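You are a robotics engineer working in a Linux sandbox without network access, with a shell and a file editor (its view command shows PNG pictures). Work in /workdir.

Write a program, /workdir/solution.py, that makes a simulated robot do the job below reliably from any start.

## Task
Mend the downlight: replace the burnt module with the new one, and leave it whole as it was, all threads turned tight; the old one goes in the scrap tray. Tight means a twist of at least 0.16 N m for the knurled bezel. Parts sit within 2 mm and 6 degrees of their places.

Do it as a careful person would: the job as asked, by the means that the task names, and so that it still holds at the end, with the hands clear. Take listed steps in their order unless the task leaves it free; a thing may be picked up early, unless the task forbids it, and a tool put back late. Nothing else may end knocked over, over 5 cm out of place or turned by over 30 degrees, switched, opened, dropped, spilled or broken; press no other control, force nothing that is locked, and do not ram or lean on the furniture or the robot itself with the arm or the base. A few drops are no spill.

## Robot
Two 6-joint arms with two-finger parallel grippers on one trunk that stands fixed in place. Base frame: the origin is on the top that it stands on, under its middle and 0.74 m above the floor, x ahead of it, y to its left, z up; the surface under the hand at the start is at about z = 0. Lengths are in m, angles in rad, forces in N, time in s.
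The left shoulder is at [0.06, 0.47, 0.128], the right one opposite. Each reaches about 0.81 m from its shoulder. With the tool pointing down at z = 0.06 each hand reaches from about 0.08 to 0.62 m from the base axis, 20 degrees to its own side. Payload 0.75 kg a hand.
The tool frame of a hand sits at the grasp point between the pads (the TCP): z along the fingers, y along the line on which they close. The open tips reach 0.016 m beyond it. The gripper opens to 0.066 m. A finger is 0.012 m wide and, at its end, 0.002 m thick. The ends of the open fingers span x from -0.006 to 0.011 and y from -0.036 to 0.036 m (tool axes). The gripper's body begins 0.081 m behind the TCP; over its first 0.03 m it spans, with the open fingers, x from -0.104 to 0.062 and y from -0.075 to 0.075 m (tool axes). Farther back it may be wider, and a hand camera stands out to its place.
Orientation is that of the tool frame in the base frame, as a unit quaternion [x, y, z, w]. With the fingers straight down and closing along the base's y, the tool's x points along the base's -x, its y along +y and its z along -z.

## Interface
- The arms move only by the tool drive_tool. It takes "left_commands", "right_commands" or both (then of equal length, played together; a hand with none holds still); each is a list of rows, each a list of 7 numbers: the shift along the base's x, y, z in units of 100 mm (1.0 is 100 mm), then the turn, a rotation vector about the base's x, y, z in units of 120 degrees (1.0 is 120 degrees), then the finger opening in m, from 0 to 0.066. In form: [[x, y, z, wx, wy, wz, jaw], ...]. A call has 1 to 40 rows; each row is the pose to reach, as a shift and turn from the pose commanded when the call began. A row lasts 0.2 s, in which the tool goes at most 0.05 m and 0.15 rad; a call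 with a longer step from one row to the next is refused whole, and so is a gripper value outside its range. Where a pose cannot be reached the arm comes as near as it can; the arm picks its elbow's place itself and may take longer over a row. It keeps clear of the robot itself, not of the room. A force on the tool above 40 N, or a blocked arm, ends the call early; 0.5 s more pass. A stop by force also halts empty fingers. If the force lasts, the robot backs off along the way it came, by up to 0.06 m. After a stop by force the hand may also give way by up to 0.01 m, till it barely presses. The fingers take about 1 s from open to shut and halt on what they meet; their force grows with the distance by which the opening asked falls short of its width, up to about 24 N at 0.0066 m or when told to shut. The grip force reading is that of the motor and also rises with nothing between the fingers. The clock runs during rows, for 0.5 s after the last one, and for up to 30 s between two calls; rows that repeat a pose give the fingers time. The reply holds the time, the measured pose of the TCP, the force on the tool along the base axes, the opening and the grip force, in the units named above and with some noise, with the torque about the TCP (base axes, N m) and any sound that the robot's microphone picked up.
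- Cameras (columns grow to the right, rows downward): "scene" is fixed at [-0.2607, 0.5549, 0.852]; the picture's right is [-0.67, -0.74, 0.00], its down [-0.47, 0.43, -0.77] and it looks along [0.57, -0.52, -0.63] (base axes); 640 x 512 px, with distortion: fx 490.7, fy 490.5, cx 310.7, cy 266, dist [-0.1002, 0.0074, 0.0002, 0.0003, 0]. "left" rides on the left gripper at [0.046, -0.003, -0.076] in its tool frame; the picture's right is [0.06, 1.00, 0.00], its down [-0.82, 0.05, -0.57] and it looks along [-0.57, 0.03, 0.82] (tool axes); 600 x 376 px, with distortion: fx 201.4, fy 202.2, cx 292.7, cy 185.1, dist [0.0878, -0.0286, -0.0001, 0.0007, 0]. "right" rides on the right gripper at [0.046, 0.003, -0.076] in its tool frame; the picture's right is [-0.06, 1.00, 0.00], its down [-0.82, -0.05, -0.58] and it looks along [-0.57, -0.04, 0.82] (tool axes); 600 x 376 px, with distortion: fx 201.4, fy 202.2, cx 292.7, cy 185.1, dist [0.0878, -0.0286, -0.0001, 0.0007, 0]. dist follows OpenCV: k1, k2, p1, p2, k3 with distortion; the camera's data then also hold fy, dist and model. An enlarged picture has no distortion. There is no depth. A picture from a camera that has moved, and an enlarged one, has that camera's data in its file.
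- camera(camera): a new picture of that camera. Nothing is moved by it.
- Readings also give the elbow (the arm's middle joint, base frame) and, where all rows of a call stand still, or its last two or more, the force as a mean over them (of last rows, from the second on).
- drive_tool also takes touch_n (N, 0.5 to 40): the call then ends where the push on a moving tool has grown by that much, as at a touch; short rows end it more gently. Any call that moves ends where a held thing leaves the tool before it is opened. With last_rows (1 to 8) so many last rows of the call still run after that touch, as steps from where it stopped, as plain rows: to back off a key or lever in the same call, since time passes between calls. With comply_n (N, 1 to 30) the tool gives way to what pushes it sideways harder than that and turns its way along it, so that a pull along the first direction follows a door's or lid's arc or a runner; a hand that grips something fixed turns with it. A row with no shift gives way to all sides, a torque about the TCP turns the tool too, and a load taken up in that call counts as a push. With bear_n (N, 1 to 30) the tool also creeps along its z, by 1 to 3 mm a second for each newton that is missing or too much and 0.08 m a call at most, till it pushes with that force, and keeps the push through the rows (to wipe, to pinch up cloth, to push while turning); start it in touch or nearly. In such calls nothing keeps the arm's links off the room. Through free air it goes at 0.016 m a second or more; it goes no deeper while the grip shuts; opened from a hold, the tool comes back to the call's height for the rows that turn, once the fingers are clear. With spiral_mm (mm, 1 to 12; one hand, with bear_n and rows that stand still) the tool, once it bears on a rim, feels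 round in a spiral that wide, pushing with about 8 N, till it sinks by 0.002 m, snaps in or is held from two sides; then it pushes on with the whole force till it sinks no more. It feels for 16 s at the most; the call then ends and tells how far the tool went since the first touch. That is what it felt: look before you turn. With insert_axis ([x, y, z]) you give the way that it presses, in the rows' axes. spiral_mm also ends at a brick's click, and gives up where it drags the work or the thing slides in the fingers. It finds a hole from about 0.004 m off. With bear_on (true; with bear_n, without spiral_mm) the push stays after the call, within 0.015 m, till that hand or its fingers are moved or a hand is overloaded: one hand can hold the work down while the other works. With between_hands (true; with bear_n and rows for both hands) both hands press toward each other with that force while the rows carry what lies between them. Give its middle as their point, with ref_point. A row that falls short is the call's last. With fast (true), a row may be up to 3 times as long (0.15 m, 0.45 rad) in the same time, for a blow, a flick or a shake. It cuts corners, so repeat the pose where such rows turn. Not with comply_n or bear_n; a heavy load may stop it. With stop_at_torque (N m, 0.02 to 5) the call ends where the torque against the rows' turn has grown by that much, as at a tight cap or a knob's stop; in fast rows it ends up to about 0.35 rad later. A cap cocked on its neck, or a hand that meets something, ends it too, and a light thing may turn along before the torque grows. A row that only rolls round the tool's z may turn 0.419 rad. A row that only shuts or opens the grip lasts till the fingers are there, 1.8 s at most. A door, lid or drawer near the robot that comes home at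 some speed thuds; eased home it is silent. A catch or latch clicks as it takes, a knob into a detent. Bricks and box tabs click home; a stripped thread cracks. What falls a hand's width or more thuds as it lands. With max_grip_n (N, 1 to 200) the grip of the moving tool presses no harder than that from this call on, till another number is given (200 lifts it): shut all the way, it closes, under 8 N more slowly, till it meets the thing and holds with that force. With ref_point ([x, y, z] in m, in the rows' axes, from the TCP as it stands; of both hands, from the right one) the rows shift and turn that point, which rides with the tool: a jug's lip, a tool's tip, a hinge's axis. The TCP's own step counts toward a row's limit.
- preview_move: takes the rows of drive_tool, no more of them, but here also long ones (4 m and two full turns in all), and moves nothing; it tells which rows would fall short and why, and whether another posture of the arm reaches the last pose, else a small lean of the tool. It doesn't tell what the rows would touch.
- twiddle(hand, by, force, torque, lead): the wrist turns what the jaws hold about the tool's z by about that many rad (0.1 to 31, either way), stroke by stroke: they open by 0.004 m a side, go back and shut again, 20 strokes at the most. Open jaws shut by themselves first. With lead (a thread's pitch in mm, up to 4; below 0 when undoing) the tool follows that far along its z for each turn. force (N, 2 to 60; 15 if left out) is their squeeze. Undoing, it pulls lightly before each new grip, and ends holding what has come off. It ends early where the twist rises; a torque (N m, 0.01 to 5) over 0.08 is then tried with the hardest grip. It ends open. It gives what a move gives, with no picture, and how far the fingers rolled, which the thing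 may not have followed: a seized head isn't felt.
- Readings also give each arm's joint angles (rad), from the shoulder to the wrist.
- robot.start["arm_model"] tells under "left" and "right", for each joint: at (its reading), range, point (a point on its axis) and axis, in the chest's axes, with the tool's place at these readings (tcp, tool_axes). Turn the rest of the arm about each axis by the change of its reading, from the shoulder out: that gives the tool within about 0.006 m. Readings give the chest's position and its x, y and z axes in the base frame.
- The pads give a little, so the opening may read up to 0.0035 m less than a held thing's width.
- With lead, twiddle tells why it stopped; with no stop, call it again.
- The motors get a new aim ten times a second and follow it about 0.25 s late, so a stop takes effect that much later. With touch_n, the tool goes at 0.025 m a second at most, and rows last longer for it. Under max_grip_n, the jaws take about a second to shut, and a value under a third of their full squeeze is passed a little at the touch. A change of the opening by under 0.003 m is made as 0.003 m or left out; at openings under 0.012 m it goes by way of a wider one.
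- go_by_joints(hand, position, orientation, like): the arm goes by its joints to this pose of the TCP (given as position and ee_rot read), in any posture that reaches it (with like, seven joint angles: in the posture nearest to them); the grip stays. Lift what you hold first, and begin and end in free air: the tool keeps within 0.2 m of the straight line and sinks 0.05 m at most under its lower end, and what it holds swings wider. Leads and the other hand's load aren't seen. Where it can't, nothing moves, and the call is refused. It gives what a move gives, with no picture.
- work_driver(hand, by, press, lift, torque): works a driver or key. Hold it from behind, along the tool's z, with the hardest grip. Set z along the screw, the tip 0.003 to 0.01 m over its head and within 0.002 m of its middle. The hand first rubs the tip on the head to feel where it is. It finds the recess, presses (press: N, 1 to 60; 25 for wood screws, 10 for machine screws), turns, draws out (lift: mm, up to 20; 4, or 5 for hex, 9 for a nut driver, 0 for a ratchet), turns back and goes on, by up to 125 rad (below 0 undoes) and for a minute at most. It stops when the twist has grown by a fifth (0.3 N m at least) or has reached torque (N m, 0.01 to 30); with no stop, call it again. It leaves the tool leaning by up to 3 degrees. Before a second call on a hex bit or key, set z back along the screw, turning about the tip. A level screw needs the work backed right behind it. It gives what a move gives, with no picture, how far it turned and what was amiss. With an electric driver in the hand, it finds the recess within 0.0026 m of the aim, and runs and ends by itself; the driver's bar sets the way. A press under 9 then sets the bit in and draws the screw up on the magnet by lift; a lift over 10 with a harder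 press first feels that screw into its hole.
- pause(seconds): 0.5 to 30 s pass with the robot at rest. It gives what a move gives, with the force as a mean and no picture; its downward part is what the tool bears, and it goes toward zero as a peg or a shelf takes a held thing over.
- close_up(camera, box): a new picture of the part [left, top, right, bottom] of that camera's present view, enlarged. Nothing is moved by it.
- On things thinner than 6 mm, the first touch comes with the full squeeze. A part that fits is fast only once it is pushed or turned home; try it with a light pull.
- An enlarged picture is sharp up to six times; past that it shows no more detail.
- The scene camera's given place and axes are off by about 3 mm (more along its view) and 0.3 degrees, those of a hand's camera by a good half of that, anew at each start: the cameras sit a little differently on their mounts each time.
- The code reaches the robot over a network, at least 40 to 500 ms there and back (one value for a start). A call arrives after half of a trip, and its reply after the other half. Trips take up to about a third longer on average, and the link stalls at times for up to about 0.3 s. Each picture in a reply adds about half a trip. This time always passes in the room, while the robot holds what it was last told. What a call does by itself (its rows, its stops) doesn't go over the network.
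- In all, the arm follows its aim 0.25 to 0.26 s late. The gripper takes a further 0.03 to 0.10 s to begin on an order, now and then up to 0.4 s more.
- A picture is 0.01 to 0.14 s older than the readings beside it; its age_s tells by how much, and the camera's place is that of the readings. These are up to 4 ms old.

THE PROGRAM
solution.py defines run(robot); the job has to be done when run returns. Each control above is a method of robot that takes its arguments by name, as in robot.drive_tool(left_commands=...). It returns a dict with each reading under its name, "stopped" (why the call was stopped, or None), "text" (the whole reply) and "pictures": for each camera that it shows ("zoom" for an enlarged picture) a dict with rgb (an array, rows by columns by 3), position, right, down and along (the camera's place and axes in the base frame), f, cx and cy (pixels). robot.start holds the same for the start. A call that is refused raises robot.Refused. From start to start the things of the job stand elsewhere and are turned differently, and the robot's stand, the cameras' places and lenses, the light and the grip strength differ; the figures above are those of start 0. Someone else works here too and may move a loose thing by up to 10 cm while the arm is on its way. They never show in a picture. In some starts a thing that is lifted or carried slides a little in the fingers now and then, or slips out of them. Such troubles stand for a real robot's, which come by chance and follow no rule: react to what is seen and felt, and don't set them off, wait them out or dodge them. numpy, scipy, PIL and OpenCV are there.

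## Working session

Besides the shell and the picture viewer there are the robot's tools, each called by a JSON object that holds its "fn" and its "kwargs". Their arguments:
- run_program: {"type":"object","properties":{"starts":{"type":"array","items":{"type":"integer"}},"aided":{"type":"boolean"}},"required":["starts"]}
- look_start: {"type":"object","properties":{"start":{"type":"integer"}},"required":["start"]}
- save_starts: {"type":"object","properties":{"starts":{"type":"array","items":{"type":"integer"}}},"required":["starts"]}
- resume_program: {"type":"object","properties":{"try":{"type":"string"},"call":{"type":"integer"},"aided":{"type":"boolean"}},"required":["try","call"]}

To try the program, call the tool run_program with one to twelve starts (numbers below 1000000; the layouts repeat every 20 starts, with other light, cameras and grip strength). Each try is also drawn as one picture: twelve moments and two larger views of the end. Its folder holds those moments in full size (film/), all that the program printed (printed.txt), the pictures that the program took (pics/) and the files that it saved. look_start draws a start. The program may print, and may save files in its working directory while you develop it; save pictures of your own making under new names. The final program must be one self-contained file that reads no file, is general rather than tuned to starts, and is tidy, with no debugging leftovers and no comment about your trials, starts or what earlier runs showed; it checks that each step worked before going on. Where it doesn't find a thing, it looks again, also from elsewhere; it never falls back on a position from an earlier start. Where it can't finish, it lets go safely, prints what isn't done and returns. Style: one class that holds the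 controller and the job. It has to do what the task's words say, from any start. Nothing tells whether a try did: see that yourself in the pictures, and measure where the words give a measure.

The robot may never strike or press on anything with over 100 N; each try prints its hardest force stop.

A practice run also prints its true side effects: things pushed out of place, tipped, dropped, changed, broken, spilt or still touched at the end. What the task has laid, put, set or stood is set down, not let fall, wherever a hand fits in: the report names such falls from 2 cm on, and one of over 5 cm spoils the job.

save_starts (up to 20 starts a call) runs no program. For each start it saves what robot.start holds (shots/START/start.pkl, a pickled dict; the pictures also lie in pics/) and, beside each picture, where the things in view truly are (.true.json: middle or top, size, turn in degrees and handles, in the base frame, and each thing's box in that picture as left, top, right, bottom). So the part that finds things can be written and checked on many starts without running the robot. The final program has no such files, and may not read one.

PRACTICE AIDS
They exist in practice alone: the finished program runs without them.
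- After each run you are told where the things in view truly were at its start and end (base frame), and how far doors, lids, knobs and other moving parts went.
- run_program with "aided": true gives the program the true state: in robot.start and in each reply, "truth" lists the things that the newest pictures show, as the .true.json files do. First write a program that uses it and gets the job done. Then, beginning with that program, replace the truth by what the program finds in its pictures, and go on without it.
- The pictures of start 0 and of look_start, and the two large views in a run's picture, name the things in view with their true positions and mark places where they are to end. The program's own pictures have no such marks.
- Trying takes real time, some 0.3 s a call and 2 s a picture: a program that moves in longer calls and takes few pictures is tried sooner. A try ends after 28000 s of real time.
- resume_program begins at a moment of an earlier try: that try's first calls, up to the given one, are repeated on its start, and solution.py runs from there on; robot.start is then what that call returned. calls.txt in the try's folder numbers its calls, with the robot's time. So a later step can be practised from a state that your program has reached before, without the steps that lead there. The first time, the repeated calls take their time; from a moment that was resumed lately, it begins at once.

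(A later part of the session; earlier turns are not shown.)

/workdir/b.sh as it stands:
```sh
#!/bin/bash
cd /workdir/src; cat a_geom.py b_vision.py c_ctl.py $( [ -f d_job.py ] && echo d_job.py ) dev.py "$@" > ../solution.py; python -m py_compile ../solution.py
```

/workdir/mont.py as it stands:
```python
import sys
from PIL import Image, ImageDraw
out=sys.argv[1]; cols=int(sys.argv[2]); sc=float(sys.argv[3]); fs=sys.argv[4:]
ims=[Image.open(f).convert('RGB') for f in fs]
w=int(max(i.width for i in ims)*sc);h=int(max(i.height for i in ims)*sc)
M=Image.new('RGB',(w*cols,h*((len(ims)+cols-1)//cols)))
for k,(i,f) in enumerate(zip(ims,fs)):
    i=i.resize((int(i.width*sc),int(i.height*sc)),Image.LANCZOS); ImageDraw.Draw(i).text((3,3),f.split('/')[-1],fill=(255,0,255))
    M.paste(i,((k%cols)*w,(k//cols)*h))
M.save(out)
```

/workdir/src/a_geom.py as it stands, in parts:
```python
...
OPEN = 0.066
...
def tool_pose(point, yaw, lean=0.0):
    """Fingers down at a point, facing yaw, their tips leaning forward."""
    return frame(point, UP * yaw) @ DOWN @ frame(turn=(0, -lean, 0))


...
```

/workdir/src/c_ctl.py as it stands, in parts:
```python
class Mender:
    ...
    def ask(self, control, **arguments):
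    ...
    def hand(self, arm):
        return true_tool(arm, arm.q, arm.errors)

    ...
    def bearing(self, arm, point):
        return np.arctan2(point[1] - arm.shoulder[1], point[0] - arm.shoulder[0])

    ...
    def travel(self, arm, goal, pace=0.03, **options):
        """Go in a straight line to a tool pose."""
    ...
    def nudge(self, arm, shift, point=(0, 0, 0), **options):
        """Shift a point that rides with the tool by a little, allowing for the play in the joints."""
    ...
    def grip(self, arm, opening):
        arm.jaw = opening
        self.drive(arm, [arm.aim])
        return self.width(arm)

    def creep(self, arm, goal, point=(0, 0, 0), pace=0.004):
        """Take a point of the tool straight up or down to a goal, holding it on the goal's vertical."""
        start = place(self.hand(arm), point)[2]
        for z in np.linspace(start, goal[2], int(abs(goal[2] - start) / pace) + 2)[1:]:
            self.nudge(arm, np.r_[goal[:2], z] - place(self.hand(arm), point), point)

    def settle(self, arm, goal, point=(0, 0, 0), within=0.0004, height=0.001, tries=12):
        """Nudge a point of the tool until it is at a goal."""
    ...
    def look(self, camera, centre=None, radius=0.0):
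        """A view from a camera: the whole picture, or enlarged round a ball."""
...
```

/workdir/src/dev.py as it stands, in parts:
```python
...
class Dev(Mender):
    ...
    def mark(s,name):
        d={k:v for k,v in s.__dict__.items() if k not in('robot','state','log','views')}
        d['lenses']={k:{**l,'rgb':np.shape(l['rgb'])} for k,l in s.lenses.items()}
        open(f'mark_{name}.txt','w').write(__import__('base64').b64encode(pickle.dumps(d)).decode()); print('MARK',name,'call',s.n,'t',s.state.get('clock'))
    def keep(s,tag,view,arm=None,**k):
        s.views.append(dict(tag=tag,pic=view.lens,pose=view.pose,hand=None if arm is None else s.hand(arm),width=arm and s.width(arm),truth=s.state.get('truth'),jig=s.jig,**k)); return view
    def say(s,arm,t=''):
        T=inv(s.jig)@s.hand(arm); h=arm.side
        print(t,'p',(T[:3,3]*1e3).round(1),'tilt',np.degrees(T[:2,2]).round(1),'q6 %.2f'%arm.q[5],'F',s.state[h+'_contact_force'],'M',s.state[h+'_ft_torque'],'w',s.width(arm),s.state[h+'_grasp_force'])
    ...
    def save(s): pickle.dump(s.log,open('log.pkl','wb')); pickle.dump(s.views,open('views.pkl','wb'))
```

```bash
cd /workdir && cat runs/017_start0/printed.txt
```

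```text
 p [-14.  -14.8 167.2] tilt [7.6 8. ] q6 -0.00 F [0.6, 0.5, 1.3] M [0.01, 0.0, -0.03] w 0.066 0.1
sight True [  3.28  -4.59   1.75  28.03  36.07 -12.69]
 p [  0.5  -0.6 135.7] tilt [11.6 12. ] q6 -0.01 F [-0.2, 0.3, 1.5] M [-0.04, 0.0, -0.04] w 0.066 0.0
sight True [-0.5   0.49  1.29 -2.79 -0.01 -2.22]
 p [  2.3 -69.1 150.5] tilt [-0.5 22. ] q6 -1.26 F [2.0, 2.4, -0.2] M [-0.01, -0.01, -0.05] w 0.066 0.0
sight True [ 1.63 -0.41  1.01 -3.16  0.35 -0.67]
 p [-72.3  -0.3 149.9] tilt [22.2  0.2] q6 1.27 F [-0.6, -2.4, 0.1] M [0.05, 0.02, 0.05] w 0.066 0.1
sight True [-0.04 -1.23  1.77 -0.78  2.23  0.58]
 p [  1.6  -0.6 134.7] tilt [ 0.2 -0.2] q6 1.99 F [-2.8, -2.2, -0.5] M [0.01, -0.06, 0.05] w 0.066 0.0
sight True [0.44 0.97 0.22 1.77 0.14 2.37]
 p [ -0.7  -1.3 133.2] tilt [0.  0.2] q6 -2.01 F [3.3, 3.1, -0.2] M [-0.04, 0.02, -0.03] w 0.066 0.1
sight True [ 1.33  0.45  0.03 -0.74 -3.46 -1.28]
 p [ -0.5   1.2 139.3] tilt [ 0.5 -0. ] q6 0.00 F [-2.6, -1.9, -0.7] M [0.01, 0.04, 0.07] w 0.066 0.0
sight True [-0.04  0.08  0.17 -0.47 -2.33  2.43]
[  9.58   8.51   1.63 -35.96  35.96  10.58   0.    10.07   3.65   0.     5.46   0.     1.57   1.32  -1.83  -2.98  -1.03   0.56   6.66   2.4   -0.16] [2.1  5.42 5.56 0.5  3.32 4.47 0.   8.68 8.03 0.   8.44 0.   0.1  0.09 0.61 0.61 0.75 3.97 0.76 0.81 1.38]
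MARK cal call 15 t 31.6
 p [ -0.3   2.3 139.9] tilt [0.6 0. ] q6 2.79 F [-1.3, -1.4, -0.8] M [-0.03, 0.0, 0.03] w 0.066 0.1
 p [ -0.8  -0.8 113. ] tilt [0.1 0. ] q6 2.80 F [0.0, 0.9, 0.4] M [-0.01, -0.01, 0.07] w 0.066 0.1
 p [ 0.5 -0.3 88.2] tilt [0.2 0.1] q6 2.81 F [0.7, -0.2, 1.9] M [-0.05, 0.05, 0.09] w 0.066 0.0
True
set p [-0.1 -0.  87.3] tilt [0.2 0.1] q6 2.81 F [0.7, 0.8, 1.1] M [0.01, 0.03, 0.07] w 0.066 0.0
shut p [-0.5  0.4 86.7] tilt [-0.   0.1] q6 2.81 F [-0.3, -1.5, 0.7] M [0.15, 0.03, 0.01] w 0.0563 24.1
  turn p [-0.4  0.3 87. ] tilt [-0.1  0.1] q6 1.43 F [0.8, -0.3, 2.2] M [0.17, -0.11, -0.06] w 0.0563 23.5
  turn p [-0.3  0.2 87.1] tilt [0.  0.1] q6 0.03 F [1.5, 0.0, 6.4] M [0.05, 0.07, -0.09] w 0.0563 23.5
  turn p [-0.4  0.2 87.5] tilt [-0.1  0. ] q6 -1.36 F [0.4, -1.3, 2.2] M [0.23, -0.2, -0.12] w 0.0563 23.7
  turn p [-0.6  0.3 87.9] tilt [-0.2 -0.1] q6 -2.77 F [-0.8, -1.7, 6.0] M [0.01, -0.02, -0.06] w 0.0563 24.4
open p [-1.   0.3 86.7] tilt [-0.3 -0.2] q6 -2.77 F [0.0, -0.5, 1.0] M [0.04, -0.03, -0.04] w 0.066 0.0
back p [-1.   0.5 85.6] tilt [-0.4 -0.2] q6 0.01 F [1.7, 0.5, 0.5] M [-0.01, 0.04, 0.03] w 0.066 0.0
bezel [-0.19 -0.29 49.85 -0.68  3.32  0.01] 110 0.7236842105263158 {'name': 'knurled bezel', 'centre': [0.367, -0.15, 0.076], 'size': [0.057, 0.057, 0.052], 'yaw': -130.0, 'tilt': 0, 'foot_top_z': [0.05, 0.102]}
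back p [-1.1  0.9 85.4] tilt [-0.4 -0.1] q6 2.80 F [0.7, 0.2, 1.4] M [-0.05, 0.07, 0.05] w 0.066 0.2
True
set p [-0.1 -0.2 87.3] tilt [-0.6 -0.3] q6 2.81 F [-3.4, -2.0, -1.6] M [0.02, -0.01, -0.04] w 0.066 0.1
shut p [ 0.1  0.6 87. ] tilt [-0.8 -0.4] q6 2.81 F [-3.0, -2.4, 1.4] M [-0.02, -0.05, -0.07] w 0.0555 24.0
  turn p [-0.4  0.6 87.1] tilt [-1.  -0.5] q6 1.42 F [-3.7, -1.8, 0.1] M [0.07, -0.14, -0.09] w 0.0555 23.6
  turn p [-0.7  0.1 87.4] tilt [-0.9 -0.7] q6 0.02 F [-5.7, -2.2, 2.6] M [-0.23, -0.25, -0.07] w 0.0554 24.0
  turn p [-0.3 -0.  87.5] tilt [-1.  -0.7] q6 -1.38 F [-5.2, -3.9, 2.9] M [0.14, -0.23, -0.08] w 0.0554 24.0
  turn p [ 0.   0.1 87.6] tilt [-1.  -0.7] q6 -2.78 F [-2.5, -0.4, 1.0] M [-0.34, -0.11, -0.11] w 0.0554 24.2
open p [ 0.6  0.5 87.7] tilt [-0.9 -0.6] q6 -2.79 F [-2.3, -2.2, 0.2] M [-0.01, 0.01, -0.05] w 0.066 0.2
back p [ 1.6  0.  87.5] tilt [-0.7 -0.5] q6 -0.01 F [-1.0, -0.6, -0.6] M [0.01, 0.02, -0.01] w 0.066 0.0
bezel [-0.35 -0.36 51.43 -2.53  3.26  0.17] 102 0.6666666666666666 {'name': 'knurled bezel', 'centre': [0.367, -0.15, 0.077], 'size': [0.057, 0.057, 0.052], 'yaw': -168.0, 'tilt': 0, 'foot_top_z': [0.051, 0.103]}
back p [ 1.6  1.1 87.8] tilt [-0.8 -0.2] q6 2.79 F [-0.1, -0.2, 0.8] M [-0.05, 0.05, 0.07] w 0.066 0.0
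True
set p [ 0.1 -0.2 87.1] tilt [-1.  -0.5] q6 2.81 F [-1.8, -2.3, -1.4] M [-0.01, -0.02, 0.05] w 0.066 0.0
shut p [-0.3  0.4 88.1] tilt [-1.  -0.7] q6 2.81 F [-2.6, -2.9, 0.3] M [0.12, -0.02, 0.05] w 0.0555 23.9
  turn p [-0.3  0.3 88.4] tilt [-1.1 -0.8] q6 1.43 F [-3.4, -2.6, -0.4] M [0.18, -0.27, -0.05] w 0.0555 23.7
  turn p [-0.   0.4 88.4] tilt [-0.8 -0.9] q6 0.03 F [-1.3, -2.1, -0.2] M [-0.06, -0.11, -0.06] w 0.0554 23.5
  turn p [-0.4  0.8 88.3] tilt [-0.8 -0.9] q6 -1.37 F [-4.0, -4.8, -0.2] M [0.21, -0.5, -0.08] w 0.0554 23.4
  turn p [-0.5  0.4 88.5] tilt [-0.8 -1.2] q6 -2.77 F [-2.2, -3.8, 2.0] M [-0.31, -0.15, -0.07] w 0.0554 23.9
open p [-1.1  2.2 88.4] tilt [-1.  -0.6] q6 -2.78 F [-1.5, -1.2, -0.3] M [-0.03, -0.01, -0.04] w 0.066 0.0
back p [ 0.   2.3 88.5] tilt [-0.6 -0.6] q6 0.00 F [-0.7, -1.2, -1.1] M [-0.02, -0.02, 0.04] w 0.066 0.1
bezel [-0.29 -0.52 52.85 -0.96  4.45  0.02] 105 0.6818181818181818 {'name': 'knurled bezel', 'centre': [0.367, -0.15, 0.078], 'size': [0.057, 0.057, 0.052], 'yaw': 150.0, 'tilt': 0, 'foot_top_z': [0.053, 0.104]}
back p [-0.3  2.7 88.5] tilt [-0.8 -0.6] q6 2.80 F [-1.5, -2.0, -0.2] M [0.01, -0.01, 0.02] w 0.066 0.0
True
set p [-0.2 -0.  87.1] tilt [-1.  -0.8] q6 2.81 F [2.2, 2.8, 0.3] M [-0.01, -0.03, -0.07] w 0.066 0.1
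shut p [-0.7 -0.3 87.1] tilt [-1.  -0.8] q6 2.81 F [3.5, 3.6, 0.2] M [-0.04, 0.07, -0.04] w 0.0561 23.6
  turn p [ 0.3 -0.2 87.6] tilt [-0.9 -0.6] q6 1.42 F [3.8, 5.1, -0.4] M [-0.16, 0.09, -0.1] w 0.0561 24.0
  turn p [-0.2  0.3 87.9] tilt [-0.8 -0.4] q6 0.02 F [2.5, 2.1, -0.5] M [0.1, -0.11, 0.0] w 0.0559 23.7
  turn p [-0.4  0.4 88.4] tilt [-0.8 -0.4] q6 -1.38 F [2.8, 3.8, -0.2] M [0.13, -0.09, -0.06] w 0.0559 23.5
  turn p [-0.2  0.3 88.8] tilt [-0.8 -0.4] q6 -2.78 F [3.3, 3.0, 0.2] M [-0.02, -0.02, -0.05] w 0.0559 23.7
open p [-0.4  0.  88.6] tilt [-0.8 -0.4] q6 -2.78 F [2.2, 1.9, -0.2] M [-0.01, -0.03, -0.03] w 0.066 0.0
back p [-0.9 -2.2 88.3] tilt [-1.  -0.9] q6 -0.01 F [1.7, 2.1, -0.4] M [-0.03, 0.02, 0.03] w 0.066 0.1
bezel [-0.25 -0.43 53.42 -1.8   2.71  0.09] 100 0.6578947368421053 {'name': 'knurled bezel', 'centre': [0.367, -0.15, 0.079], 'size': [0.057, 0.057, 0.052], 'yaw': 111.0, 'tilt': 0, 'foot_top_z': [0.053, 0.105]}
back p [-1.3 -2.  88.5] tilt [-1.1 -0.9] q6 2.79 F [2.1, 1.3, -1.8] M [-0.01, 0.02, 0.05] w 0.066 0.0
True
set p [-0.   0.3 88.6] tilt [-0.6 -0.4] q6 2.81 F [-2.8, -2.2, 0.2] M [-0.03, 0.04, -0.02] w 0.066 0.1
shut p [ 0.4  1.2 88.9] tilt [-0.8 -0.4] q6 2.81 F [-2.2, -0.9, 0.9] M [-0.04, 0.01, -0.02] w 0.0563 24.1
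  turn p [-0.3  0.9 89. ] tilt [-0.9 -0.4] q6 1.42 F [-3.3, -1.8, 3.2] M [-0.07, -0.07, 0.01] w 0.0563 23.7
  turn p [-0.1  0.3 89. ] tilt [-0.9 -0.7] q6 0.02 F [-3.1, -1.9, 2.1] M [-0.04, 0.01, -0.06] w 0.0563 23.8
  turn p [ 0.9 -0.3 89.2] tilt [-0.8 -0.8] q6 -1.38 F [-1.9, -1.4, 2.1] M [-0.08, 0.02, -0.05] w 0.0563 23.9
  turn p [ 1.2  0.8 89.2] tilt [-0.9 -0.4] q6 -2.78 F [-1.7, -0.3, 1.4] M [0.02, 0.0, -0.08] w 0.0563 24.7
open p [ 1.8  1.2 89.1] tilt [-0.6 -0.2] q6 -2.79 F [0.6, 0.0, 0.4] M [-0.05, 0.02, -0.05] w 0.066 0.0
back p [ 2.1  0.7 88.9] tilt [-0.6 -0.4] q6 -0.01 F [-0.4, -1.0, 0.3] M [-0.02, -0.05, 0.0] w 0.066 0.1
bezel [ 0.01 -0.26 52.99 -1.28  1.39  0.1 ] 95 0.6209150326797386 {'name': 'knurled bezel', 'centre': [0.367, -0.15, 0.079], 'size': [0.057, 0.057, 0.052], 'yaw': 71.0, 'tilt': 0, 'foot_top_z': [0.053, 0.105]}
MARK free call 84 t 124.9
```

```bash
cd /workdir && cat > src/x2.py <<'E'
def run(robot):
    s=Dev(robot,MARK)
    try:
        J=s.jig[:3,3]; a=s.arms['right']; az=s.bearing(a,J); L=.25
        def tour(tag,P,r,h,poses=((0,.25,0),(0,.6,-.03),(1.2,0,0),(-1.2,.0,0))):
            for yaw,lean,dr in poses:
                s.travel(a,tool_pose(P+Rotation.from_euler('z',az).apply([dr,0,h]),az+yaw,lean)); s.ask('pause',seconds=.5)
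                s.keep(tag,s.look(a.side,P,r),a)
            s.travel(a,tool_pose(P+[0,0,h],az,L))
        def take(P,h,lift,tag):
            s.travel(a,tool_pose(P+[0,0,h+.03],az,L)); s.travel(a,tool_pose(P+[0,0,h+.015],az,L)); s.creep(a,P+[0,0,h-.001],pace=.008); s.say(a,'down')
            print(s.settle(a,P+[0,0,h],within=.0005)); s.say(a,'set'); s.grip(a,0); s.say(a,'shut')
            s.keep(tag+' held',s.look(a.side,s.hand(a)[:3,3],.035),a)
            for z in np.arange(.004,lift,.004):
                s.nudge(a,P+[0,0,h+z]-s.hand(a)[:3,3]); s.say(a,'  up')
            s.keep(tag+' held',s.look(a.side,s.hand(a)[:3,3],.04),a); s.keep(tag+' scene',s.look('scene',P+[0,0,h+lift-.02],.045),a)
        def put(P,h,tag):
            s.travel(a,tool_pose(np.r_[P[:2],s.hand(a)[2,3]],az,L)); s.travel(a,tool_pose(P+[0,0,h+.012],az,L)); s.keep(tag+' held',s.look(a.side,s.hand(a)[:3,3],.04),a)
            for i in range(6): s.nudge(a,np.array([0,0,-.003])); s.say(a,'  dn')
            s.grip(a,OPEN); s.say(a,'open'); s.travel(a,tool_pose(P+[0,0,h+.05],az,L))
        s.travel(a,tool_pose(J+[0,0,.125],az,0))
        take(J,.092,.058,'bezel'); B=np.array([.25,-.17,0]); put(B,.092-.0532,'bezel'); s.keep('bezel table',s.look(a.side,B+[0,0,.03],.04),a)
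        s.travel(a,tool_pose(B+[0,0,.14],az,L)); tour('lens stack',J+[0,0,.075],.04,.06); print(s.state['truth']); s.mark('open')
        take(J,.092,.025,'lens'); B=np.array([.33,-.27,0]); put(B,.092-.072,'lens'); tour('lens table',B+[0,0,.012],.032,.05); print(s.state['truth'])
        s.travel(a,tool_pose(B+[0,0,.12],az,L)); tour('burnt stack',J+[0,0,.065],.033,.045); print(s.state['truth']); s.mark('bare')
    finally: s.save()
E
mk(){ echo "MARK='$(cat $1)'" > src/mark.py; }; mk runs/017_start0/mark_free.txt; ./b.sh mark.py x2.py
```

```text
(no output)
```

{"fn": "resume_program", "kwargs": {"try": "017_start0", "call": 84, "aided": true}}

```text
start 0: the program crashed; ended at 214 s after 96 calls; force stops 0; side effects: none; picture: runs/018_start0/film.png
truly, at the start (base frame, m): new module middle [0.236, -0.304, 0.008], turned 68.0 degrees; frosted lens middle [0.367, -0.15, 0.091], turned -90.0 degrees; knurled bezel middle [0.367, -0.15, 0.074], turned -90.0 degrees; scrap tray top [0.357, 0.135, 0.004], turned -87.0 degrees; leaflet middle [0.551, -0.249, 0.133], turned -87.0 degrees; screw holder middle [0.267, 0.71, 0.008], turned -90.0 degrees; scrap tray middle [0.357, 0.135, 0.018], turned -87.0 degrees
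truly, at the end (base frame, m): new module middle [0.236, -0.304, 0.008], turned 68.0 degrees; round reflector middle [0.331, -0.27, 0.009], turned -89.0 degrees; frosted lens middle [0.331, -0.27, 0.02], turned -89.0 degrees; knurled bezel middle [0.25, -0.168, 0.026], turned 72.0 degrees; burnt module middle [0.367, -0.15, 0.068], turned -90.0 degrees; scrap tray top [0.357, 0.135, 0.004], turned -87.0 degrees; leaflet middle [0.551, -0.249, 0.133], turned -87.0 degrees; screw holder middle [0.267, 0.71, 0.008], turned -90.0 degrees; scrap tray middle [0.357, 0.135, 0.018], turned -87.0 degrees
 0.2 114.7] tilt [8.3 8.6] q6 -0.00 F [-0.3, -0.2, -3.3] M [0.01, -0.04, 0.03] w 0.043 24.7
  dn p [ -36.7 -119.3   26.1] tilt [ 9.6 10.4] q6 -0.28 F [-0.3, 0.6, 0.9] M [-0.02, 0.05, -0.03] w 0.043 23.9
  dn p [ -36.6 -119.4   24.2] tilt [ 9.8 10.5] q6 -0.28 F [-0.6, 0.7, 1.0] M [-0.05, 0.0, -0.03] w 0.043 23.5
  dn p [ -36.7 -119.2   21.4] tilt [ 9.6 10.5] q6 -0.28 F [-0.1, 1.3, 1.4] M [-0.06, 0.03, -0.01] w 0.043 23.6
  dn p [ -36.7 -119.1   20.7] tilt [ 9.7 10.6] q6 -0.29 F [-0.5, -1.2, 6.7] M [-0.18, 0.15, -0.02] w 0.043 24.0
  dn p [ -36.5 -118.9   20.2] tilt [ 9.8 10.7] q6 -0.29 F [-5.9, -4.2, 19.0] M [-0.23, 0.12, -0.02] w 0.043 23.6
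  dn p [ -36.3 -118.6   19.6] tilt [ 9.9 10.9] q6 -0.29 F [-8.0, -7.8, 21.8] M [-0.13, 0.2, -0.06] w 0.0432 24.5
open p [ -42.4 -113.    16.8] tilt [ 9.4 10.7] q6 -0.26 F [-12.0, -4.2, 23.0] M [-0.74, -0.08, -0.44] w 0.0646 0.0
Traceback (most recent call last):
  File "solution.py", line 568, in run
    take(J,.092,.025,'lens'); B=np.array([.33,-.27,0]); put(B,.092-.072,'lens'); tour('lens table',B+[0,0,.012],.032,.05); print(s.state['truth'])
                                                                                 ~~~~^^^^^^^^^^^^^^^^^^^^^^^^^^^^^^^^^^^^
  File "solution.py", line 551, in tour
    s.travel(a,tool_pose(P+Rotation.from_euler('z',az).apply([dr,0,h]),az+yaw,lean)); s.ask('pause',seconds=.5)
    ~~~~~~~~^^^^^^^^^^^^^^^^^^^^^^^^^^^^^^^^^^^^^^^^^^^^^^^^^^^^^^^^^^^^^^^^^^^^^^^^
  File "solution.py", line 430, in travel
    return self.follow(arm, path, **options)
           ~~~~~~~~~~~^^^^^^^^^^^^^^^^^^^^^^
  File "solution.py", line 416, in follow
    return self.drive(arm, aims, **options)
           ~~~~~~~~~~^^^^^^^^^^^^^^^^^^^^^^
  File "solution.py", line 394, in drive
    reply = self.ask("drive_tool", **{arm.side + "_commands": np.array(rows).tolist()}, **options)
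  File "solution.py", line 525, in ask
    r=super().ask(control, **a); s.n+=1
  File "solution.py", line 358, in ask
    reply = getattr(self.robot, control)(**arguments)
Refused: row 1 steps farther than a row can; nothing moved
```

```bash
cd /workdir && cut -c1-1500 runs/018_start0/printed.txt; python mont.py mine/m.png 4 0.75 runs/018_start0/pics/*_zoom.png
```

```text
down p [ 0.7 -0.  90.9] tilt [10.2 10.2] q6 0.02 F [0.6, -0.6, 0.6] M [-0.03, 0.06, 0.02] w 0.066 0.1
True
set p [-0.  -0.3 91.7] tilt [9.5 9.5] q6 0.02 F [-2.0, -2.4, -0.2] M [-0.04, 0.07, 0.01] w 0.066 0.1
shut p [ 0.7  1.2 92.4] tilt [9.7 9.9] q6 0.02 F [-1.6, -1.5, 1.1] M [-0.04, 0.03, -0.01] w 0.0563 23.5
  up p [-0.2  0.4 95.1] tilt [9.4 9.3] q6 0.02 F [1.7, 0.4, -3.5] M [0.08, -0.08, 0.02] w 0.0563 23.5
  up p [-1.2 -1.1 98.8] tilt [9.  8.9] q6 0.02 F [1.7, 1.2, -2.7] M [0.02, -0.04, -0.02] w 0.0563 24.1
  up p [ -0.2  -0.2 104.2] tilt [9.  8.9] q6 0.02 F [-0.5, -0.1, -3.2] M [0.04, -0.01, -0.06] w 0.0563 24.2
  up p [  0.2   0.4 108.6] tilt [8.8 8.9] q6 0.02 F [-0.2, -0.1, -2.3] M [0.01, -0.06, -0.02] w 0.0563 23.3
  up p [  0.1  -0.  111.7] tilt [8.8 8.9] q6 0.02 F [0.3, 0.4, -3.2] M [0.01, -0.04, 0.0] w 0.0563 24.0
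  up p [ -0.3  -0.5 116.5] tilt [8.8 8.9] q6 0.02 F [-0.2, 0.6, -1.6] M [0.04, -0.03, -0.02] w 0.0563 23.8
  up p [  0.3   0.1 119.9] tilt [8.8 8.9] q6 0.02 F [0.9, 0.3, -2.6] M [0.04, -0.01, -0.03] w 0.0563 23.9
  up p [ -0.1  -0.3 123.9] tilt [8.9 8.9] q6 0.02 F [0.7, 0.7, -2.3] M [0.0, -0.03, -0.02] w 0.0563 23.9
  up p [ -0.   -0.3 128. ] tilt [8.9 8.9] q6 0.02 F [0.6, 0.4, -3.3] M [0.05, -0.04, 0.0] w 0.0563 24.2
  up p [  0.3  -0.1 132. ] tilt [8.9 8.9] q6 0.01 F [-0.1, -0.4, -2.4] M [0.06, -0.01, 0.04] w 0.0563 23.8
  up p [  0.5  -0.5 136.1] tilt [9.  8.8] q6 0.02 F [0.4, 0.1, -1.8] M [0.05, 0.03, 0.03] w 0.0563 24.0
  up p [  0.4  -0.3 139.5] tilt [9.  8.8] q6 0.02 F [1.6, -1.1, -2.9] M [0.02, 0.0, 0.0] w 0.0563 23.7
  up p [  0.3   0.3 144.1] tilt [9.  8.7] q6 0.03 F [0.7, 0.0, -3.4] M [0.06, 0.03, 0.06] w 0.0563 24.2
  up p [  0.5   0.2 148.1] tilt [9.  8.7] q6 0.03 F [0.8, -0.2, -2.2] M [0.06, -0.01, 0.03] w 0.0563 24.3
  dn p [-116.9  -17.7   47.3] tilt [ 9.9 10.1] q6 0.31 F [0.4, -0.4, 0.5] M [-0.02, 0.05, 0.02] w 0.0563 24.1
  dn p [-117.5  -18.1   44. ] tilt [ 9.9 10.1] q6 0.31 F [1.4, 0.1, 1.1] M [-0.04, 0.04, 0.04] w 0.0563 23.6
  dn p [-117.4  -17.5   41. ] tilt [ 9.9 10.2] q6 0.31 F [0.4, 0.4, 1.1] M [-0.04, 0.02, 0.02] w 0.0563 23.9
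  dn p [-117.3  -17.1   39.4] tilt [10.  10.3] q6 0.32 F [0.3, -0.4, 3.4] M [-0.1, 0.13, 0.03] w 0.0563 23.9
  dn p [-117.1  -16.8   39. ] tilt [10.1 10.4] q6 0.32 F [-1.7, -4.1, 11.0] M [-0.17, 0.07, -0.06] w 0.0563 24.1
  dn p [-116.3  -16.1   36.5] tilt [10.2 10.7] q6 0.31 F [-1.4, -3.7, 11.9] M [-0.15, 0.11, -0.06] w 0.0563 23.5
open p [-116.8  -17.    31.7] tilt [10.  10.2] q6 0.31 F [0.3, 0.4, 1.5] M [-0.08, 0.07, -0.01] w 0.066 0.0
[{'name': 'new module', 'centre': [0.236, -0.304, 0.008], 'size': [0.041, 0.041, 0.015], 'yaw': 68.0, 'tilt': 0, 'foot_top_z': [0.0, 0.015]}, {'name': 'round reflector', 'centre': [0.367, -0.151, 0.08], 'size': [0.045, 0.045, 0.018], 'yaw': -89.0, 'tilt': 0, 'foot_top_z': [0.071, 0.089]}, {'name': 'frosted lens', 'centre': [0.366, -0.151, 0.091], 'size': [0.045, 0.045, 0.013], 'yaw': -89.0, 'tilt': 0, 'foot_top_z': [0.084, 0.097]}, {'name': 'knurled bezel', 'centre': [0.25, -0.168, 0.026], 'size': [0.057, 0.057, 0.052], 'yaw': 72.0, 'tilt': 0, 'foot_top_z': [0.0, 0.052]}, {'name': 'burnt module', 'centre': [0.367, -0.15, 0.068], 'size': [0.041, 0.041, 0.015], 'yaw': -90.0, 'tilt': 0, 'foot_top_z': [0.06, 0.075]}, {'name': 'scrap tray', 'top': [0.357, 0.135, 0.004], 'size': [0.118, 0.088], 'yaw': -87.0}, {'name': 'leaflet', 'centre': [0.551, -0.249, 0.133], 'size': [0.42, 0.193, 0.265], 'yaw': -87.0, 'tilt': 0, 'foot_top_z': [0.0, 0.265]}, {'name': 'scrap tray', 'centre': [0.357, 0.135, 0.018], 'size': [0.15, 0.12, 0.035], 'yaw': -87.0, 'tilt': 0, 'foot_top_z': [0.0, 0.035]}, {'name': 'screw holder', 'centre': [0.267, 0.71, 0.008], 'size': [0.19, 0.04, 0.016], 'yaw': -90.0, 'tilt': 0, 'foot_top_z': [0.0, 0.016]}]
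MARK open call 144 t 184.2
down p [ 0.   0.1 90.9] tilt [ 9.6 10.2] q6 -0.00 F [0.2, 0.9, 1.7] M [-0.04, 0.03, 0.03] w 0.066 0.0
True
set p [-0.3  0.2 91.9] tilt [9.1 9.6] q6 -0.00 F [-3.1, -2.9, -0.6] M [-0.01, 0.02, -0.08] w 0.066 0.0
shut p [ 0.   0.4 92. ] tilt [9.1 9.6] q6 -0.00 F [-1.9, -1.0, 0.2] M [-0.01, 0.0, -0.03] w 0.043 24.1
  up p [-0.3 -0.1 94.9] tilt [8.8 9.2] q6 -0.00 F [-0.7, -1.8, -1.7] M [0.04, -0.02, -0.01] w 0.043 24.0
  up p [-0.1  0.2 99.8] tilt [8.3 8.7] q6 -0.00 F [-0.7, 0.5, -2.1] M [0.06, -0.01, -0.01] w 0.043 23.9
  up p [  0.1   0.3 102.4] tilt [8.2 8.7] q6 -0.00 F [-0.1, 0.5, -2.7] M [0.06, 0.0, 0.03] w 0.043 24.1
  up p [ -0.1   0.2 109.3] tilt [8.3 8.7] q6 -0.00 F [0.7, -0.1, -2.6] M [0.04, 0.0, 0.0] w 0.043 24.0
  up p [ -0.1   0.1 112.3] tilt [8.3 8.6] q6 -0.00 F [-0.4, 0.0, -2.0] M [0.04, -0.01, 0.01] w 0.043 23.5
  up p [  0.3   0.2 114.7] tilt [8.3 8.6] q6 -0.00 F [-0.3, -0.2, -3.3] M [0.01, -0.04, 0.03] w 0.043 24.7
  dn p [ -36.7 -119.3   26.1] tilt [ 9.6 10.4] q6 -0.28 F [-0.3, 0.6, 0.9] M [-0.02, 0.05, -0.03] w 0.043 23.9
  dn p [ -36.6 -119.4   24.2] tilt [ 9.8 10.5] q6 -0.28 F [-0.6, 0.7, 1.0] M [-0.05, 0.0, -0.03] w 0.043 23.5
  dn p [ -36.7 -119.2   21.4] tilt [ 9.6 10.5] q6 -0.28 F [-0.1, 1.3, 1.4] M [-0.06, 0.03, -0.01] w 0.043 23.6
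  dn p [ -36.7 -119.1   20.7] tilt [ 9.7 10.6] q6 -0.29 F [-0.5, -1.2, 6.7] M [-0.18, 0.15, -0.02] w 0.043 24.0
  dn p [ -36.5 -118.9   20.2] tilt [ 9.8 10.7] q6 -0.29 F [-5.9, -4.2, 19.0] M [-0.23, 0.12, -0.02] w 0.043 23.6
  dn p [ -36.3 -118.6   19.6] tilt [ 9.9 10.9] q6 -0.29 F [-8.0, -7.8, 21.8] M [-0.13, 0.2, -0.06] w 0.0432 24.5
open p [ -42.4 -113.    16.8] tilt [ 9.4 10.7] q6 -0.26 F [-12.0, -4.2, 23.0] M [-0.74, -0.08, -0.44] w 0.0646 0.0
Traceback (most recent call last):
  File "solution.py", line 568, in run
    take(J,.092,.025,'lens'); B=np.array([.33,-.27,0]); put(B,.092-.072,'lens'); tour('lens table',B+[0,0,.012],.032,.05); print(s.state['truth'])
                                                                                 ~~~~^^^^^^^^^^^^^^^^^^^^^^^^^^^^^^^^^^^^
  File "solution.py", line 551, in tour
    s.travel(a,tool_pose(P+Rotation.from_euler('z',az).apply([dr,0,h]),az+yaw,lean)); s.ask('pause',seconds=.5)
    ~~~~~~~~^^^^^^^^^^^^^^^^^^^^^^^^^^^^^^^^^^^^^^^^^^^^^^^^^^^^^^^^^^^^^^^^^^^^^^^^
  File "solution.py", line 430, in travel
    return self.follow(arm, path, **options)
           ~~~~~~~~~~~^^^^^^^^^^^^^^^^^^^^^^
  File "solution.py", line 416, in follow
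    return self.drive(arm, aims, **options)
           ~~~~~~~~~~^^^^^^^^^^^^^^^^^^^^^^
  File "solution.py", line 394, in drive
    reply = self.ask("drive_tool", **{arm.side + "_commands": np.array(rows).tolist()}, **options)
  File "solution.py", line 525, in ask
    r=super().ask(control, **a); s.n+=1
  File "solution.py", line 358, in ask
    reply = getattr(self.robot, control)(**arguments)
Refused: row 1 steps farther than a row can; nothing moved
```

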